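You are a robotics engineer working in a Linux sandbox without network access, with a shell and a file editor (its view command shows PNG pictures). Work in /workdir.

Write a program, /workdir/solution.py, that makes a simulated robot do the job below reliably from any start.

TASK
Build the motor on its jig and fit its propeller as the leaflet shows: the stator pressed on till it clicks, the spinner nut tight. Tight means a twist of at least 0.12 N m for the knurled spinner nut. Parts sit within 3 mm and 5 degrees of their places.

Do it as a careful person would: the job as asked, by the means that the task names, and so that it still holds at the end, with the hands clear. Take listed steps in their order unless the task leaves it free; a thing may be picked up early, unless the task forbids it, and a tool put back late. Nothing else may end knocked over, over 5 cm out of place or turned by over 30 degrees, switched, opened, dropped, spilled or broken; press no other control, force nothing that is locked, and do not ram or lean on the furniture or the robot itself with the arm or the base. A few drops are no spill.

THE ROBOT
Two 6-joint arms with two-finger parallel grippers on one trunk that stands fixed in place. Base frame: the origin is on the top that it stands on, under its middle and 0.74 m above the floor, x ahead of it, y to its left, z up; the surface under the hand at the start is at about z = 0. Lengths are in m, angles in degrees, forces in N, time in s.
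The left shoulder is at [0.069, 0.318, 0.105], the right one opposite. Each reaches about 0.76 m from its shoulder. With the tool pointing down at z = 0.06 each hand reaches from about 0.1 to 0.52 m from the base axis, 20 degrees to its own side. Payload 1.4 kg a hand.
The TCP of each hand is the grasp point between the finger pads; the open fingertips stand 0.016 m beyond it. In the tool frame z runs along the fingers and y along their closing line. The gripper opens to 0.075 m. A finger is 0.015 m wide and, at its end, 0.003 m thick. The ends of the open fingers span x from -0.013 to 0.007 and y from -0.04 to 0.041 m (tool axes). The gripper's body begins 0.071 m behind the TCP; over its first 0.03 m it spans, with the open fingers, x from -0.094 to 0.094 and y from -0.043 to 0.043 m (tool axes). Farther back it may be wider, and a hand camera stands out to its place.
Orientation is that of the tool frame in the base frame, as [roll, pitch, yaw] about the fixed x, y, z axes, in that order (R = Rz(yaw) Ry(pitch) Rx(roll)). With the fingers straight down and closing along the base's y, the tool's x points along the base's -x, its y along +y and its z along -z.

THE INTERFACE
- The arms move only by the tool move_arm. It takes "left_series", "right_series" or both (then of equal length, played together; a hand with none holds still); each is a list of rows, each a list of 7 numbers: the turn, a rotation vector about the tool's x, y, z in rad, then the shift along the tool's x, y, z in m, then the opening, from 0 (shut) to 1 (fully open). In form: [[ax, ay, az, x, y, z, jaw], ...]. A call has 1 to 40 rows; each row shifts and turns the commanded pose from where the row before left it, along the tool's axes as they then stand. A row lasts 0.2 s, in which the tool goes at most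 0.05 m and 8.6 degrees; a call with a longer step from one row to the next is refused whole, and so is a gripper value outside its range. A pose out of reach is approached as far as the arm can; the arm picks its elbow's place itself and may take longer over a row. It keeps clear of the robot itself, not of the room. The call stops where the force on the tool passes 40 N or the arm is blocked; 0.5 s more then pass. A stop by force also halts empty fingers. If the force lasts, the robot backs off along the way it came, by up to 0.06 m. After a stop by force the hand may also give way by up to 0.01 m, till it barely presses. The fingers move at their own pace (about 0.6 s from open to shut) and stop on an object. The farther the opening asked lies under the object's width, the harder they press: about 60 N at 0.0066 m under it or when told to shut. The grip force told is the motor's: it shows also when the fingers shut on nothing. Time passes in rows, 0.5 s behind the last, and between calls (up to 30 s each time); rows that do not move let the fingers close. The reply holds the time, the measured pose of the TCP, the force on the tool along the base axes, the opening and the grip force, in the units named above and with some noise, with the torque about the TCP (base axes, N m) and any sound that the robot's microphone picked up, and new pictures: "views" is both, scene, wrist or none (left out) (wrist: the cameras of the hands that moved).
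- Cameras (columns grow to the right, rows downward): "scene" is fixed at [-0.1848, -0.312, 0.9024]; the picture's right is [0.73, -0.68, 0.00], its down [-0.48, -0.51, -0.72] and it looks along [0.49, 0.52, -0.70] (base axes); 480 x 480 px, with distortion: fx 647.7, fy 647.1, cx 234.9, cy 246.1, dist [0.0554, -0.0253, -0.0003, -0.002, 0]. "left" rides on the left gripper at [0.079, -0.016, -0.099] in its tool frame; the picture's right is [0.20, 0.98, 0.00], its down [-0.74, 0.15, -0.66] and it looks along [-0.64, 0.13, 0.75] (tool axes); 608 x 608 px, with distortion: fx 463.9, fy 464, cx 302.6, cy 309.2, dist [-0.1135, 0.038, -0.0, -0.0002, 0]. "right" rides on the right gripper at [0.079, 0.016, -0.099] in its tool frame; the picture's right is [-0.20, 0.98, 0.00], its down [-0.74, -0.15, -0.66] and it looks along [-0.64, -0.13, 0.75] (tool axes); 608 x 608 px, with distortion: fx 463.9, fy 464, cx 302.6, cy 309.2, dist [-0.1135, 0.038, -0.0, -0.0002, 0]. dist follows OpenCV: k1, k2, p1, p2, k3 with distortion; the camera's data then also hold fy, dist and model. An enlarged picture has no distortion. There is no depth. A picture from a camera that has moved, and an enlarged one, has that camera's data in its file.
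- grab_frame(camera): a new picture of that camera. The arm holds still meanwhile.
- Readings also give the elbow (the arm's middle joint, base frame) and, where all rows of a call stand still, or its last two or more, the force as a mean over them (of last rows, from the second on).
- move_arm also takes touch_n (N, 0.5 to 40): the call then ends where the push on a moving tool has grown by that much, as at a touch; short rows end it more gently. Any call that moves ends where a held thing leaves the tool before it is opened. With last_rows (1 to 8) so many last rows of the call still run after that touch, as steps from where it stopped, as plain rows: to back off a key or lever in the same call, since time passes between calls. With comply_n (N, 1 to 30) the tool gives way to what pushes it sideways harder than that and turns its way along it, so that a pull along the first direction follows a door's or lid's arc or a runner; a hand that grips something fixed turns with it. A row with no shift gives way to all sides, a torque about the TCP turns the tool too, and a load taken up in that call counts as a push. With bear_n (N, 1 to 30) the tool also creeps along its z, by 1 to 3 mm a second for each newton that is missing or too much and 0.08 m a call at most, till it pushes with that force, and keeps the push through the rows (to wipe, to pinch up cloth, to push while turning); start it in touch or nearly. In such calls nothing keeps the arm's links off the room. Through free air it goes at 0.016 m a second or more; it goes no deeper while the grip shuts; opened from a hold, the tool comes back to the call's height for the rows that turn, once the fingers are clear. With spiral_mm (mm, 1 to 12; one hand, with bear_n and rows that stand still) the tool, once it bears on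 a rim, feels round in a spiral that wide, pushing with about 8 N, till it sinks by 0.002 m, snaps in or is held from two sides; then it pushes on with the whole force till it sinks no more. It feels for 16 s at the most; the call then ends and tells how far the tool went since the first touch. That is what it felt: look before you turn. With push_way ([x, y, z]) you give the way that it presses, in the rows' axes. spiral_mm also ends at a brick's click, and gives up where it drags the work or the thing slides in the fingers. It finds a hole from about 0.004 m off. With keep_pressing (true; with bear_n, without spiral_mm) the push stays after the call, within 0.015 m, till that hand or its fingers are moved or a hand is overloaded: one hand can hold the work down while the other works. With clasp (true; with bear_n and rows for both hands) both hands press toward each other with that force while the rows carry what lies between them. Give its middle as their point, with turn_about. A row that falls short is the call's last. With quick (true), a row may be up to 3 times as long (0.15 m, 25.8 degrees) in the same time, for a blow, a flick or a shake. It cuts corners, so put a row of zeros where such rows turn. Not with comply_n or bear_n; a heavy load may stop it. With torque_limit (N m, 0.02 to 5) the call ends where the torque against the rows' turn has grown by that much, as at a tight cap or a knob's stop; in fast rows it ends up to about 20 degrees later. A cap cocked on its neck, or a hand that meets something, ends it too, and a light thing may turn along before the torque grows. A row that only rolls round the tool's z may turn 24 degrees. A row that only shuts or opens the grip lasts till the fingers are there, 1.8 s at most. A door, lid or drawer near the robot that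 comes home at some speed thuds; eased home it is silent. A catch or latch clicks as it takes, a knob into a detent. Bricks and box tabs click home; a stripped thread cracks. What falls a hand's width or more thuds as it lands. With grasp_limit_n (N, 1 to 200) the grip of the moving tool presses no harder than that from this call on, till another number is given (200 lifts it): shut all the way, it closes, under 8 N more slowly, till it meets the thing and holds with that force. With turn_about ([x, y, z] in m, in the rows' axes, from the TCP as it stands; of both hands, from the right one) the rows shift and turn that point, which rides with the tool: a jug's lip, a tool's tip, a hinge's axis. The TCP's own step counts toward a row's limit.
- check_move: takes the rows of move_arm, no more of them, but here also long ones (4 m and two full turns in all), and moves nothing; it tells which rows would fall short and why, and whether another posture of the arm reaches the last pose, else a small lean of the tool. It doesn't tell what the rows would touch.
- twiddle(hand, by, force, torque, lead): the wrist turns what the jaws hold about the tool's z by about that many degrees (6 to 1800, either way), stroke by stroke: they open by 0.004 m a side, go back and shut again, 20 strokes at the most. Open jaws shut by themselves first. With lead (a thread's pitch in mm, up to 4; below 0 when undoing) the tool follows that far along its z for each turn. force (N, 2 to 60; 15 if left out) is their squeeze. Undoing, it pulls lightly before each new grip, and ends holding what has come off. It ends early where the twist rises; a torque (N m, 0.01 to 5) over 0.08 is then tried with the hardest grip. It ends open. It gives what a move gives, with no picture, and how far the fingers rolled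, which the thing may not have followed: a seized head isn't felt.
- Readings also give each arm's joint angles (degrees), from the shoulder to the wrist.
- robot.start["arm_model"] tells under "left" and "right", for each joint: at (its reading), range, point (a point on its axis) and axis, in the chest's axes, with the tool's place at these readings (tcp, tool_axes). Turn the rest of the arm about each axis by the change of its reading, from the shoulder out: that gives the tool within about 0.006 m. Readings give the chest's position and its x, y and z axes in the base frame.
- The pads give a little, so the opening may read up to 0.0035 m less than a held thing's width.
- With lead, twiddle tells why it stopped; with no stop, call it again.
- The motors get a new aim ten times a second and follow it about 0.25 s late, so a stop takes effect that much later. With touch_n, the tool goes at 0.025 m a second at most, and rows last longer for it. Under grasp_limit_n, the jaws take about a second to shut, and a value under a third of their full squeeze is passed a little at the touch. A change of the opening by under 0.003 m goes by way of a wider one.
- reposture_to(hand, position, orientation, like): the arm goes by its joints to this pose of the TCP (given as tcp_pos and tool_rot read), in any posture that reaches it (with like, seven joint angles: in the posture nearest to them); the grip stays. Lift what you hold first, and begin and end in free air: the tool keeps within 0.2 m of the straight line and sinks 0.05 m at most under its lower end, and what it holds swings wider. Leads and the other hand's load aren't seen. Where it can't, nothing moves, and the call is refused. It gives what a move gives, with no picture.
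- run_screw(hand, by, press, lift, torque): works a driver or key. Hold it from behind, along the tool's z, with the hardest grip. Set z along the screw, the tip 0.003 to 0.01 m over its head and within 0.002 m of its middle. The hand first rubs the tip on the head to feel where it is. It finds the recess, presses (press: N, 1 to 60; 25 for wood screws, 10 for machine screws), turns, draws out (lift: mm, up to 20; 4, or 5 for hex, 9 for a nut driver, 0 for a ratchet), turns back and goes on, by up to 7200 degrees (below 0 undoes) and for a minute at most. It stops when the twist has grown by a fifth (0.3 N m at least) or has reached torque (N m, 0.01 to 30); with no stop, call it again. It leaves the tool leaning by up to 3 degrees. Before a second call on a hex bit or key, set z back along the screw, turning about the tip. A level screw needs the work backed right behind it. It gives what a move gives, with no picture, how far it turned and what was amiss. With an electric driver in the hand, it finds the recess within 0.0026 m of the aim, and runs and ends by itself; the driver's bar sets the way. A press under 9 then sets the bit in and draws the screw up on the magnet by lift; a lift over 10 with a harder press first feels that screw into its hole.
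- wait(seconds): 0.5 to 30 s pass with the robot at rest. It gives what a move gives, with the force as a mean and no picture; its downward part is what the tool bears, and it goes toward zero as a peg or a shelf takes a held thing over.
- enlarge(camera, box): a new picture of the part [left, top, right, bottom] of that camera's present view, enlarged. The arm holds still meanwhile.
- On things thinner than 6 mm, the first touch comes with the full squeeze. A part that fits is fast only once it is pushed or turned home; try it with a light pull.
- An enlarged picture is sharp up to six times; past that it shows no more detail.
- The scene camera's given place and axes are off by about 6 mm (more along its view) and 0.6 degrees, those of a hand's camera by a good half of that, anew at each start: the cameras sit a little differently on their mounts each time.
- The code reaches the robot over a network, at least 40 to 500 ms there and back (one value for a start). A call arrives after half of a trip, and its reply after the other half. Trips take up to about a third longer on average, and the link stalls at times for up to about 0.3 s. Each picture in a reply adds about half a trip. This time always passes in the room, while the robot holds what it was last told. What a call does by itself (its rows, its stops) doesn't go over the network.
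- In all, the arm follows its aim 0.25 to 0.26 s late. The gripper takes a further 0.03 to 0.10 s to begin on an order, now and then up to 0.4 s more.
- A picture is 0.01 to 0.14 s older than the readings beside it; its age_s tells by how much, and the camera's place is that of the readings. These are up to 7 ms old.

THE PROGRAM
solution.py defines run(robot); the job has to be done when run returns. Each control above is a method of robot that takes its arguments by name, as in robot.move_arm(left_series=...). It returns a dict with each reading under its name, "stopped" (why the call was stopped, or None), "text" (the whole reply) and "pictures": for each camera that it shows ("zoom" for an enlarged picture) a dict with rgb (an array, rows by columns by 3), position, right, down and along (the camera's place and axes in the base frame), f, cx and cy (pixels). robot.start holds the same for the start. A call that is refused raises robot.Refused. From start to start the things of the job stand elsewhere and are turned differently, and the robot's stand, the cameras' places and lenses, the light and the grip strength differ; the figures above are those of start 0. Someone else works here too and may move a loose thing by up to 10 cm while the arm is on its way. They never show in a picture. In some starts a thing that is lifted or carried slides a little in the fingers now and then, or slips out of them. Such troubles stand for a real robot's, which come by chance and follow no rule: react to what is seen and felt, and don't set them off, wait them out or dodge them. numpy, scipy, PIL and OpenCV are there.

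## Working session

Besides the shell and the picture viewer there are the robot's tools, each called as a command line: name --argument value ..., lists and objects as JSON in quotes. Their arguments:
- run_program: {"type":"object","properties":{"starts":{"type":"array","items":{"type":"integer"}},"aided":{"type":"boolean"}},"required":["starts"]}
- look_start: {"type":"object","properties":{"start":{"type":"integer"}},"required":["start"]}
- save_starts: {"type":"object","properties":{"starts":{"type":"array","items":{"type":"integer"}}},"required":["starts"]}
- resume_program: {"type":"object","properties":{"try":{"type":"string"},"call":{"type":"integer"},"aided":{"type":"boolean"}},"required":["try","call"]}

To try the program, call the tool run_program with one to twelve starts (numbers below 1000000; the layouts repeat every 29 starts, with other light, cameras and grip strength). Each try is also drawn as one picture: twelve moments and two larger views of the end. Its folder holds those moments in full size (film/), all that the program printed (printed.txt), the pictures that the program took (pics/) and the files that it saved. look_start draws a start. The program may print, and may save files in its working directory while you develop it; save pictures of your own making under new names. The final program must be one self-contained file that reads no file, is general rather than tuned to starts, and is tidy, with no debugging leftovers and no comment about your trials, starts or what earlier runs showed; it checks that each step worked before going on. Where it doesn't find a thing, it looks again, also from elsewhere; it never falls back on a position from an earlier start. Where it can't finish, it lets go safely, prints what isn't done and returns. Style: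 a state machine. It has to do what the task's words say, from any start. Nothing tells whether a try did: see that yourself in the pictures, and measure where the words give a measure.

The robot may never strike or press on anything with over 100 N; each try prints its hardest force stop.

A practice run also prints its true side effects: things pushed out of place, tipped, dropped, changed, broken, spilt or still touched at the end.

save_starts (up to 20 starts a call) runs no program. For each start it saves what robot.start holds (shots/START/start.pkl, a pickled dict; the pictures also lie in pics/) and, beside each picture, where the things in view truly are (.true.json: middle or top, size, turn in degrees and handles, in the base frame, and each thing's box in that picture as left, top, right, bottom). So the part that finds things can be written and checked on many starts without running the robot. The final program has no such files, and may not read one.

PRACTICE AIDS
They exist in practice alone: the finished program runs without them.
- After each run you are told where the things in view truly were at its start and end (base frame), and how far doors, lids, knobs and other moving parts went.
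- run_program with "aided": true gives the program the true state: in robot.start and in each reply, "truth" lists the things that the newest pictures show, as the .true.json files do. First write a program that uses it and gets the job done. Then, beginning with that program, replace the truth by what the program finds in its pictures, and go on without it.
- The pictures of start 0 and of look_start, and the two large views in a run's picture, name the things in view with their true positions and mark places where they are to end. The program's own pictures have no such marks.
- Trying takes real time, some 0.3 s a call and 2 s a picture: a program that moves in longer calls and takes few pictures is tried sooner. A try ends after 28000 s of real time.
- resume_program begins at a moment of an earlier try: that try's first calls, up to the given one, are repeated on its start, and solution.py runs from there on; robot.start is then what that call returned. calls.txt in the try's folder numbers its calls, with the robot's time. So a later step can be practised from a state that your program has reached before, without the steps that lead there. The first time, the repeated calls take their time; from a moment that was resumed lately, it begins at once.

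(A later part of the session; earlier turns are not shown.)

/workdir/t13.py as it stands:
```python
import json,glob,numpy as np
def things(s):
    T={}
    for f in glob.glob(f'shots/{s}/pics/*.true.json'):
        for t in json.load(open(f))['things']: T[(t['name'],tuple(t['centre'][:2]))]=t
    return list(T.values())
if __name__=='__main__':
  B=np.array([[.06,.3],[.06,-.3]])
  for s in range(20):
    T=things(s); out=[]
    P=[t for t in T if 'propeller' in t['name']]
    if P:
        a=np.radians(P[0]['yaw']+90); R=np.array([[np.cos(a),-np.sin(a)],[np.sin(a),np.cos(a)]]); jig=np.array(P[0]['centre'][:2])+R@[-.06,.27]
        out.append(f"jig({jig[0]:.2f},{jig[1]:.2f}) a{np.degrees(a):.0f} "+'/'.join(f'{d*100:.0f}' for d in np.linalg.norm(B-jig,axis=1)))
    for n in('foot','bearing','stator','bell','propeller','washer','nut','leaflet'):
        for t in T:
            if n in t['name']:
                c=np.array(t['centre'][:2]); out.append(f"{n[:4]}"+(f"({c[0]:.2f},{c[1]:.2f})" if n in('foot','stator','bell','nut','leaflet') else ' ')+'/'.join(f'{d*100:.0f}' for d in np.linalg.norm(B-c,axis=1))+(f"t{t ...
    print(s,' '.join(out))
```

View /workdir/start0/pics/000_scene.png

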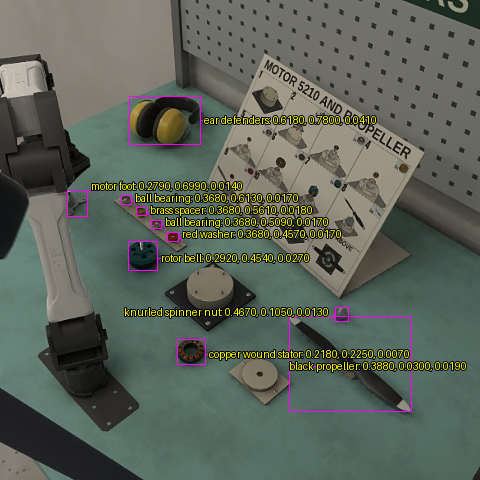

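```bash
cd /workdir; ls runs/024_start4 | head; ls runs/024_start4/film; ls runs/024_start4/*.png; grep -n "==\|PROBE\|TROUBLE\|nut turned\|reply" runs/024_start4/out.txt | sed -n '40,140p' | cut -c1-260; python3 t13.py | cut -c1-260
```

```text
calls.txt
film
film.png
out.txt
pics
printed.txt
s001.jpg
s002.jpg
s003.jpg
s004.jpg
00_0s.png
01_37s.png
02_99s.png
03_143s.png
04_223s.png
05_309s.png
06_484s.png
07_667s.png
08_831s.png
09_981s.png
10_1216s.png
11_1413s.png
runs/024_start4/film.png
226: 405.9 == INSPECT stator
232: 410.6 == GRASP stator
239: 428.6 == FIT stator
259: 464.4 == CHECK stator
266: 466.4 == FIND rotor bell
267: 466.4 == INSPECT rotor bell
273: 470.4 == GRASP rotor bell
280: 483.6 == FIT rotor bell
294: 507.0 == CHECK rotor bell
303: 509.0 == FIND propeller
304: 509.0 == INSPECT propeller
311: 515.6 == GRASP propeller
318: 534.8 == FIT propeller
336: 561.0 == CHECK propeller
346: 563.1 == FIND red washer
347: 563.1 == INSPECT red washer
354: 573.3 == GRASP red washer
361: 588.6 == RELAY red washer
364: 608.5 == INSPECT red washer
371: 620.4 == GRASP red washer
378: 634.2 == FIT red washer
404: 666.7 == CHECK red washer
411: 668.7 == FIND spinner nut
412: 668.7 == INSPECT spinner nut
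418: 673.0 == GRASP spinner nut
425: 684.2 == FIT spinner nut
443: 718.4 == CHECK spinner nut
449: 722.8 == BRACE spinner nut
458: 751.3    reply left left joints allow a turn about the tool's z of: [180.0, -60.0] F [-3.7 15.5  5. ] T [0.02, -0.07, 0.03] roll 55.3
465: 773.9    reply right right joints allow a turn about the tool's z of: [20.0, -220.0] F [1.8 0.4 6.3] T [-0.15, -0.02, 0.07] roll 92.8
466: 775.9    nut turned 199.0 False total 200
467: 775.9    PROBE 0.06 199.0 False nut (-18.0, 0.103) bell (-161.0, 0.064) washer (0.0, 0.084) prop (-33.0, 0.077) set()
470: 804.4    reply right right joints allow a turn about the tool's z of: [20.0, -220.0] F [-0.1  0.1  4.5] T [-0.08, -0.06, 0.05] roll 93.1
471: 806.5    nut turned 198.8 False total 399
472: 806.5    PROBE 0.06 198.8 False nut (143.0, 0.103) bell (-161.0, 0.064) washer (0.0, 0.084) prop (-33.0, 0.077) set()
475: 830.6    reply right right joints allow a turn about the tool's z of: [20.0, -220.0] F [1.1 0.2 4.8] T [-0.06, -0.02, 0.04] roll 93.2
476: 832.7    nut turned 199.0 False total 598
477: 832.7    PROBE 0.06 199.0 False nut (-55.0, 0.102) bell (-161.0, 0.064) washer (0.0, 0.084) prop (-33.0, 0.077) set()
480: 856.0    reply right right joints allow a turn about the tool's z of: [20.0, -220.0] F [2.2 0.5 5.1] T [-0.06, -0.03, 0.04] roll 92.9
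481: 858.0    nut turned 199.9 False total 797
482: 858.0    PROBE 0.06 199.9 False nut (105.0, 0.102) bell (-161.0, 0.064) washer (0.0, 0.085) prop (-33.0, 0.077) set()
485: 880.4    reply right right joints allow a turn about the tool's z of: [120.0, -120.0] F [-0.6 -0.6  2.9] T [-0.03, -0.03, 0.09] roll -1.4
486: 889.0    reply right right joints allow a turn about the tool's z of: [20.0, -220.0] F [2.1 0.4 5.2] T [-0.06, 0.01, 0.05] roll 91.6
487: 889.9    reply right right joints allow a turn about the tool's z of: [20.0, -220.0] F [1.5 0.8 5.1] T [-0.14, 0.0, 0.05] roll 93.8
488: 891.9    nut turned 199.9 False total 997
489: 891.9    PROBE 0.06 199.9 False nut (-94.0, 0.101) bell (-161.0, 0.064) washer (0.0, 0.084) prop (-34.0, 0.077) set()
492: 913.2    reply right right joints allow a turn about the tool's z of: [120.0, -120.0] F [-0.2 -0.9  3.2] T [-0.04, -0.07, 0.05] roll -1.7
493: 921.9    reply right right joints allow a turn about the tool's z of: [20.0, -220.0] F [ 3.3 -0.1  4.8] T [-0.06, -0.01, 0.09] roll 91.4
494: 922.7    reply right right joints allow a turn about the tool's z of: [20.0, -220.0] F [ 2.4 -0.5  5.4] T [-0.09, 0.01, 0.07] roll 93.7
495: 924.7    nut turned 200.2 False total 1196
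496: 924.7    PROBE 0.06 200.2 False nut (66.0, 0.101) bell (-161.0, 0.064) washer (0.0, 0.084) prop (-34.0, 0.077) set()
499: 953.3    reply right right joints allow a turn about the tool's z of: [120.0, -120.0] | stopped in row 40 (right hand): the torque grew by the amount asked; the commanded pose is now the measured one F [ 0.   0.1 -0.6] T [0.02, 0.06, -0.01] roll -3.8
500: 955.5    nut turned 95.8 True total 1397
501: 955.5    PROBE 0.06 95.8 True nut (-30.0, 0.1) bell (-161.0, 0.064) washer (0.0, 0.085) prop (-34.0, 0.077) set()
504: 966.5    reply right right joints allow a turn about the tool's z of: [220.0, -20.0] | stopped in row 3 (right hand): the torque grew by the amount asked; the commanded pose is now the measured one F [0.6 1.3 0.7] T [0.0, 0.04, -0.02] roll -91.4
505: 968.8    nut turned 361.9 True total 1492
506: 968.8    PROBE 0.06 361.9 True nut (-31.0, 0.1) bell (-160.0, 0.064) washer (0.0, 0.085) prop (-33.0, 0.077) set()
509: 976.6    reply right right joints allow a turn about the tool's z of: [220.0, -20.0] | stopped in row 3 (right hand): the torque grew by the amount asked; the commanded pose is now the measured one F [0.6 0.6 0.3] T [-0.08, 0.08, -0.05] roll -92.1
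510: 978.9    nut turned 361.2 True total 1854
511: 978.9    PROBE 0.06 361.2 True nut (-33.0, 0.1) bell (-161.0, 0.064) washer (0.0, 0.085) prop (-33.0, 0.077) set()
514: 987.5    reply right right joints allow a turn about the tool's z of: [220.0, -20.0] | stopped in row 3 (right hand): the torque grew by the amount asked; the commanded pose is now the measured one F [0.6 0.2 0.9] T [-0.09, 0.04, -0.06] roll -92.2
515: 989.8    nut turned 361.0 True total 2216
516: 989.8    PROBE 0.06 361.0 True nut (-34.0, 0.1) bell (-161.0, 0.064) washer (0.0, 0.085) prop (-33.0, 0.077) set()
519: 998.6    reply right right joints allow a turn about the tool's z of: [220.0, -20.0] | stopped in row 3 (right hand): the torque grew by the amount asked; the commanded pose is now the measured one F [-1.4  0.7  0.4] T [-0.04, 0.03, 0.03] roll -92.3
520:1000.8    nut turned 361.1 True total 2577
521:1000.8    PROBE 0.06 361.1 True nut (-35.0, 0.1) bell (-161.0, 0.064) washer (0.0, 0.085) prop (-34.0, 0.077) set()
524:1009.5    reply right right joints allow a turn about the tool's z of: [220.0, -20.0] | stopped in row 3 (right hand): the torque grew by the amount asked; the commanded pose is now the measured one F [ 0.8 -0.4  1.6] T [-0.08, 0.05, -0.02] roll -92.8
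525:1011.7    nut turned 360.5 True total 2938
526:1011.7    PROBE 0.06 360.5 True nut (-35.0, 0.1) bell (-161.0, 0.064) washer (0.0, 0.085) prop (-34.0, 0.077) set()
529:1019.6    reply right right joints allow a turn about the tool's z of: [220.0, -20.0] | stopped in row 3 (right hand): the torque grew by the amount asked; the commanded pose is now the measured one F [0.8 1.8 0.7] T [-0.04, 0.06, 0.0] roll -91.4
530:1021.9    nut turned 361.6 True total 3298
531:1021.9    PROBE 0.1 361.6 True nut (-36.0, 0.1) bell (-161.0, 0.064) washer (-1.0, 0.085) prop (-34.0, 0.077) set()
534:1040.9    reply right right joints allow a turn about the tool's z of: [120.0, -120.0] F [-0.2 -0.7  2.3] T [0.0, 0.01, 0.09] roll -2.8
535:1054.7    reply right right joints allow a turn about the tool's z of: [20.0, -220.0] F [2.1 1.3 5.1] T [-0.04, -0.05, 0.11] roll 89.0
536:1055.5    reply right right joints allow a turn about the tool's z of: [20.0, -220.0] F [2.4 2.2 5. ] T [-0.09, -0.02, 0.11] roll 91.6
537:1057.6    nut turned 198.6 False total 3660
538:1057.6    PROBE 0.15 198.6 False nut (127.0, 0.1) bell (8.0, 0.064) washer (-54.0, 0.085) prop (-87.0, 0.077) set()
541:1073.2    reply right right joints allow a turn about the tool's z of: [190.0, -50.0] | stopped in row 7 (right hand): the torque grew by the amount asked; the commanded pose is now the measured one F [ 0.5 -1.4 -0.5] T [0.01, 0.02, 0.03] roll -66.4
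542:1075.5    nut turned 10.6 True total 3858
543:1075.5    PROBE 0.15 10.6 True nut (118.0, 0.101) bell (-1.0, 0.065) washer (-53.0, 0.085) prop (-86.0, 0.077) set()
546:1093.2    reply right right joints allow a turn about the tool's z of: [110.0, -130.0] F [2.6 0.7 6.6] T [-0.04, 0.08, 0.17] roll 4.8
547:1095.3    nut turned 75.0 False total 3869
548:1095.3    PROBE 0.2 75.0 False nut (44.0, 0.1) bell (-74.0, 0.064) washer (-55.0, 0.085) prop (-88.0, 0.077) set()
549:1095.3 !! TROUBLE TIGHTEN there is no room to turn the nut
550:1095.3 == RECOVER spinner nut
551:1104.5 == BRACE spinner nut
561:1134.9    reply left left joints allow a turn about the tool's z of: [180.0, -60.0] F [-5.8 17.8  4.6] T [-0.02, -0.11, -0.03] roll 55.5
568:1151.0    reply right right joints allow a turn about the tool's z of: [220.0, -20.0] | stopped in row 2 (right hand): the torque grew by the amount asked; the commanded pose is now the measured one F [1.2 1.7 1.7] T [-0.04, 0.08, 0.0] roll -94.3
569:1153.2    nut turned 360.5 True total 3944
570:1153.2    PROBE 0.06 360.5 True nut (106.0, 0.1) bell (-11.0, 0.064) washer (7.0, 0.085) prop (-26.0, 0.077) set()
573:1160.7    reply right right joints allow a turn about the tool's z of: [220.0, -20.0] | stopped in row 3 (right hand): the torque grew by the amount asked; the commanded pose is now the measured one F [0.8 1.5 0.8] T [-0.06, 0.08, -0.03] roll -93.0
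574:1163.0    nut turned 360.5 True total 4304
575:1163.0    PROBE 0.06 360.5 True nut (107.0, 0.1) bell (-11.0, 0.064) washer (7.0, 0.085) prop (-26.0, 0.077) set()
578:1171.5    reply right right joints allow a turn about the tool's z of: [220.0, -20.0] | stopped in row 2 (right hand): the torque grew by the amount asked; the commanded pose is now the measured one F [-0.1  0.7  0.1] T [-0.01, 0.03, 0.0] roll -92.6
579:1173.8    nut turned 360.7 True total 4665
580:1173.8    PROBE 0.06 360.7 True nut (106.0, 0.1) bell (-11.0, 0.064) washer (7.0, 0.084) prop (-26.0, 0.077) set()
583:1181.9    reply right right joints allow a turn about the tool's z of: [220.0, -20.0] | stopped in row 2 (right hand): the torque grew by the amount asked; the commanded pose is now the measured one F [-0.4  0.3 -0.1] T [-0.05, 0.04, 0.01] roll -92.7
584:1184.2    nut turned 360.5 True total 5026
585:1184.2    PROBE 0.06 360.5 True nut (106.0, 0.1) bell (-12.0, 0.064) washer (7.0, 0.085) prop (-27.0, 0.077) set()
588:1192.0    reply right right joints allow a turn about the tool's z of: [220.0, -20.0] | stopped in row 3 (right hand): the torque grew by the amount asked; the commanded pose is now the measured one F [-0.8  0.1 -0.4] T [-0.08, 0.06, 0.03] roll -92.9
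589:1194.2    nut turned 360.4 True total 5386
0 jig(0.33,0.30) a0 27/66 foot(0.28,0.70)46/102 bear 44/96 bear 37/87 stat(0.22,0.23)17/55 bell(0.29,0.45)28/79 prop 42/47 wash 35/82 nut(0.47,0.10)45/57
1 jig(0.28,-0.10) a0 46/30 foot(0.03,0.14)17/44 bear 27/57 bear 32/48 stat(0.24,0.12)25/46 bell(0.15,-0.11)42/21 prop 73/29 wash 35/44 nut(0.21,-0.39)70/17 leaf(0.49,-0.17)64/45
2 jig(0.33,-0.05) a0 44/37 foot(0.17,0.05)27/37 bear 31/64 bear 34/55 stat(0.35,0.05)38/46 bell(0.51,-0.26)71/45 prop 70/33 wash 36/51 nut(0.25,-0.15)49/24 leaf(0.60,0.07)59/66
3 jig(0.28,0.25) a0 22/59 foot(0.12,0.58)29/88 bear 36/89 bear 30/80 stat(0.41,0.56)43/92 bell(0.40,0.17)36/58 prop 42/39 wash 28/75 nut(0.39,0.23)34/63
4 jig(0.33,-0.05) a0 44/37 foot(0.24,0.07)29/42 bear 31/63t38 bear 35/53 stat(0.16,-0.21)52/13 bell(0.47,-0.06)55/47 prop 70/33 wash 36/51 nut(0.34,-0.16)54/31 leaf(0.65,-0.06)69/63
5 jig(0.33,0.05) a0 37/44 foot(0.14,0.16)16/47 bear 31/73 bear 31/64 stat(0.19,-0.04)37/29 bell(0.30,0.18)27/54 prop 61/34 wash 32/59 nut(0.34,-0.32)68/28 leaf(0.61,0.06)60/66
6 jig(0.28,-0.10) a0 46/30 foot(0.02,0.12)18/42 bear 27/57 bear 32/48 stat(0.13,-0.02)33/29 bell(0.25,-0.24)57/20 prop 73/29 wash 35/44 nut(0.35,-0.21)59/30 leaf(0.56,-0.01)59/57
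7 jig(0.33,0.10) a0 33/48 foot(0.15,0.12)20/43 bear 33/78 bear 31/68 stat(0.43,0.07)44/52 bell(0.53,-0.20)69/48 prop 57/35 wash 31/64 nut(0.40,-0.00)46/45 leaf(0.60,0.16)56/71
8 jig(0.33,-0.15) a0 52/31 foot(0.21,0.11)24/44 bear 34/56 bear 38/48 stat(0.17,-0.21)53/14 bell(0.45,-0.09)55/44 prop 79/35 wash 43/43 leaf(0.64,-0.20)76/58
9 jig(0.23,0.20) a0 20/53 foot(0.12,0.51)22/81 bear 30/84 bear 23/74 stat(0.28,0.62)39/95 bell(0.35,-0.01)43/41 prop 43/32 wash 22/69 nut(0.28,0.09)31/45 leaf(0.50,0.33)44/77
10 jig(0.33,-0.15) a0 52/31 foot(0.28,-0.03)39/35 bear 34/56 bear 39/47 stat(0.16,-0.03)34/29 bell(0.17,-0.14)45/19 prop 79/35 wash 43/43 nut(0.16,-0.49)80/22 leaf(0.55,-0.19)69/51
11 jig(0.33,0.05) a0 37/44 foot(0.20,0.12)22/44 bear 31/73 bear 31/64 stat(0.18,-0.07)39/26 bell(0.23,-0.26)58/17 prop 61/34 wash 32/59 nut(0.33,-0.16)53/30 leaf(0.58,0.01)60/61
12 jig(0.33,0.20) a0 29/57 foot(0.23,0.57)32/89 bear 37/87 bear 33/77 stat(0.23,0.31)17/64 bell(0.45,-0.01)49/48 prop 49/40 wash 31/73 nut(0.19,-0.04)37/29 leaf(0.60,0.16)56/71
13 jig(0.34,0.09) a-45 35/48 foot(0.42,0.40)37/79 bear 53/78 bear 46/68 stat(0.32,0.22)27/59 bell(0.39,0.17)36/58 prop 47/20 wash 44/63 nut(0.10,0.07)23/37 leaf(0.43,-0.16)59/40
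14 jig(0.33,-0.05) a0 44/37 foot(0.25,0.18)22/52 bear 31/63t34 bear 34/55 stat(0.42,-0.13)56/40 bell(0.19,-0.05)37/28 prop 70/33 wash 36/51 nut(0.34,-0.20)57/30 leaf(0.56,-0.12)65/54
15 jig(0.28,0.20) a0 24/55 foot(0.16,0.48)21/78 bear 33/85 bear 28/75 stat(0.14,0.38)11/68 bell(0.10,-0.03)33/27 prop 46/36 wash 26/71 nut(0.40,0.11)39/53 leaf(0.56,0.10)53/64
16 jig(0.33,-0.05) a0 44/37 foot(0.17,-0.05)37/27 bear 31/64 bear 34/55 bell(0.46,-0.24)67/40 prop 70/33 wash 36/51 nut(0.23,-0.15)48/23 leaf(0.62,0.06)61/66
17 jig(0.33,0.05) a0 37/44 foot(0.20,0.16)20/48 bear 31/73 bear 31/64 stat(0.28,-0.05)41/33 bell(0.14,-0.01)32/30 prop 61/34 wash 32/61t30 nut(0.23,-0.29)62/17 leaf(0.58,0.02)59/61
18 jig(0.33,0.25) a0 27/61 foot(0.10,0.56)27/86 bear 41/92 bear 35/83 stat(0.19,0.21)16/53 bell(0.18,0.07)26/39 prop 46/43 wash 33/77 nut(0.45,0.12)43/57
19 jig(0.28,0.25) a0 22/59 foot(0.42,0.49)41/87 bear 37/90 bear 30/80 stat(0.16,0.45)18/76 bell(0.41,0.27)35/67 prop 42/39 wash 29/77t27 nut(0.19,-0.07)39/27
```

```bash
cd /workdir; for r in runs/023_* runs/024_*; do echo $r $(tail -1 $r/out.txt); awk '/== BRACE/{f=1;c=0} f&&c++<12' $r/out.txt | grep -E "jig with|rotor bell|route" | head -8 | cut -c1-200; done
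```

```text
runs/023_start1 101.2 END cpu 19
runs/023_start13 1376.1 END cpu 125
1106.5    route left 0 stops to [316.5 102.3 178.3] crowd 0.0 slack 7.0
1108.3    #302 jig with the foot [338.1  85.2   0.8] tilt [-0.2  0.2] yaw 45.7 sup 0.78 moved [ 0.  -0.3  0.2]
1108.3    #303 rotor bell [338.5  86.   37.1] tilt [-0.3  0.2] yaw -7.1 sup 0.8 moved [-0.  -0.   0.1]
1108.3    route left 0 stops to [335.4  86.1 147.3] crowd 0.0 slack 5.4
runs/023_start14 2521.5 END cpu 275
2214.6    route right 0 stops to [311.9 -69.  172.4] crowd 0.0 slack 5.6
2216.4    #532 jig with the foot [331.8 -52.9  -0.4] tilt [-0.8 -0.3] yaw -0.1 sup 0.69 moved [ 0.4 -1.   0.1]
2216.4    #533 rotor bell [330.9 -53.   36.6] tilt [-0.7  0. ] yaw 51.7 sup 0.81 moved [ 0.3  0.  -0.4]
2216.4    route right 0 stops to [330.1 -53.5 147.4] crowd 0.0 slack 3.2
2242.1    route right 0 stops to [312.6 -69.8 172.6] crowd 0.0 slack 5.5
runs/023_start4 2321.7 END cpu 263
2060.5    route right 0 stops to [311.1 -68.4 178.5] crowd 0.0 slack 5.2
2062.3    #494 jig with the foot [331.1 -51.5   0.6] tilt [-0.2 -0.1] yaw -0.7 sup 0.73 moved [-0.1 -1.1 -0.3]
2062.3    #495 rotor bell [330.7 -50.8  36.8] tilt [-0.5 -0.1] yaw 12.7 sup 0.82 moved [ 0.2  0.3 -0.3]
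2062.3    route right 0 stops to [329.1 -52.8 148.7] crowd 0.0 slack 5.7
2082.5    route right 0 stops to [310.9 -69.9 178.3] crowd 0.06 slack 5.4
2272.2    route right 0 stops to [309.8 -68.4 178.6] crowd 0.0 slack 5.2
2274.2    #518 jig with the foot [330.7 -50.4  -0.1] tilt [-0.3 -0.4] yaw -0.1 sup 0.23 moved [-0.1 -0.1 -1. ]
2274.2    #519 jig with the foot [330.8 -50.3  -0.5] tilt [-0.6 -0.6] yaw -0.5 sup 0.24 moved [ 0.1 -0.1 -1.4]
runs/023_start5 2316.9 END cpu 193
2027.7    route left 0 stops to [305.6  77.8 177. ] crowd 0.0 slack 10.3
2030.1    #385 jig with the foot [336.   49.1  -0.2] tilt [0.1 0.1] yaw 90.8 sup 0.72 moved [ 0.3 -1.2  0.1]
2030.1    #386 rotor bell [336.6  49.5  35.9] tilt [0.1 0.4] yaw -169.2 sup 0.78 moved [ 0.1 -0.   0. ]
2030.1    route left 0 stops to [332.   49.9 147.1] crowd 0.0 slack 3.9
2052.2    route left 0 stops to [305.8  76.8 177. ] crowd 0.0 slack 6.9
runs/023_start8 2120.0 END cpu 229
1744.2    route right 0 stops to [ 311.5 -159.6  176.6] crowd 0.0 slack 3.7
1746.0    #451 jig with the foot [ 337.1 -147.1   -0.2] tilt [-0.1  0.3] yaw 1.2 sup 0.81 moved [ 0.3 -0.8 -0.3]
1746.0    #452 rotor bell [ 337.1 -146.2   36.1] tilt [-0.4  0.2] yaw -62.5 sup 0.75 moved [-0.3  0.1  0.2]
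1746.0    route right 0 stops to [ 316.1 -387.6  296.9] crowd 0.0 slack 2.9
1751.2    route left 2 stops to [293.9 -77.3  74.2] crowd 0.0 slack 5.8
1757.7    #453 jig with the foot [ 335.4 -150.3   -0.2] tilt [0.9 0.3] yaw 2.2 sup 0.51 moved [-1.7 -3.1 -0. ]
1757.7    #454 rotor bell [ 339.7 -150.7   35.2] tilt [ 0.3 -0.1] yaw -61.1 sup 0.61 moved [ 3.8 -1.3 -0.9]
1763.3    #455 jig with the foot [ 335.  -150.2    0.3] tilt [1.  0.3] yaw 1.8 sup 0.45 moved [-0.4  0.   0.5]
runs/024_start1 1312.2 END cpu 58
runs/024_start15 302.2 END cpu 42
runs/024_start17 1699.3 END cpu 139
 685.9    route left 0 stops to [312.8  64.4 173.2] crowd 0.0 slack 4.8
 687.8    route left 0 stops to [304.7 391.8 288.8] crowd 0.0 slack 2.9
 693.7    route right 2 stops to [260.2   5.9  75.9] crowd 0.0 slack 5.0
 700.9    #228 jig with the foot [325.3  54.2   3. ] tilt [ 0.3 -0.5] yaw 90.0 sup 0.48 moved [-3.7  4.7  2.8]
 700.9    #229 rotor bell [325.7  54.2  39.8] tilt [ 0.4 -0.5] yaw 93.6 sup 0.61 moved [0.4 0.2 0.2]
 706.9    #230 jig with the foot [326.   53.4   2.8] tilt [ 0.3 -0.6] yaw 89.7 sup 0.43 moved [ 0.7 -0.7 -0.2]
 706.9    #231 rotor bell [325.9  53.3  39.3] tilt [ 0.5 -0.3] yaw 94.3 sup 0.61 moved [-0.5 -0.2 -0.3]
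 714.1    route left 0 stops to [327.7  50.2 152.4] crowd 0.0 slack 3.5
runs/024_start4 1412.5 END cpu 119
 725.0    route right 0 stops to [310.7 -68.5 178.2] crowd 0.0 slack 5.4
 726.8    route right 0 stops to [ 301.1 -394.7  288.1] crowd 0.0 slack 2.9
 733.0    route left 2 stops to [319.6  31.   75. ] crowd 0.0 slack 7.6
 738.8    #232 jig with the foot [328.6 -53.   -0.7] tilt [-0.3  0.2] yaw -0.5 sup 0.5 moved [-2.2 -2.9 -1.3]
 738.8    #233 rotor bell [331.7 -56.5  34.7] tilt [-0.4 -0.3] yaw -33.0 sup 0.73 moved [ 4.  -4.3 -1.1]
 744.5    #234 jig with the foot [328.5 -53.3  -0.1] tilt [ 0.2 -0.1] yaw 0.6 sup 0.46 moved [-0.1 -0.3  0.6]
 744.5    #235 rotor bell [331.6 -56.   35.5] tilt [-0.3 -0.2] yaw -32.9 sup 0.67 moved [-0.4  0.9  0.2]
 751.3    route right 0 stops to [329.2 -50.6 152.8] crowd 0.0 slack 3.1
```

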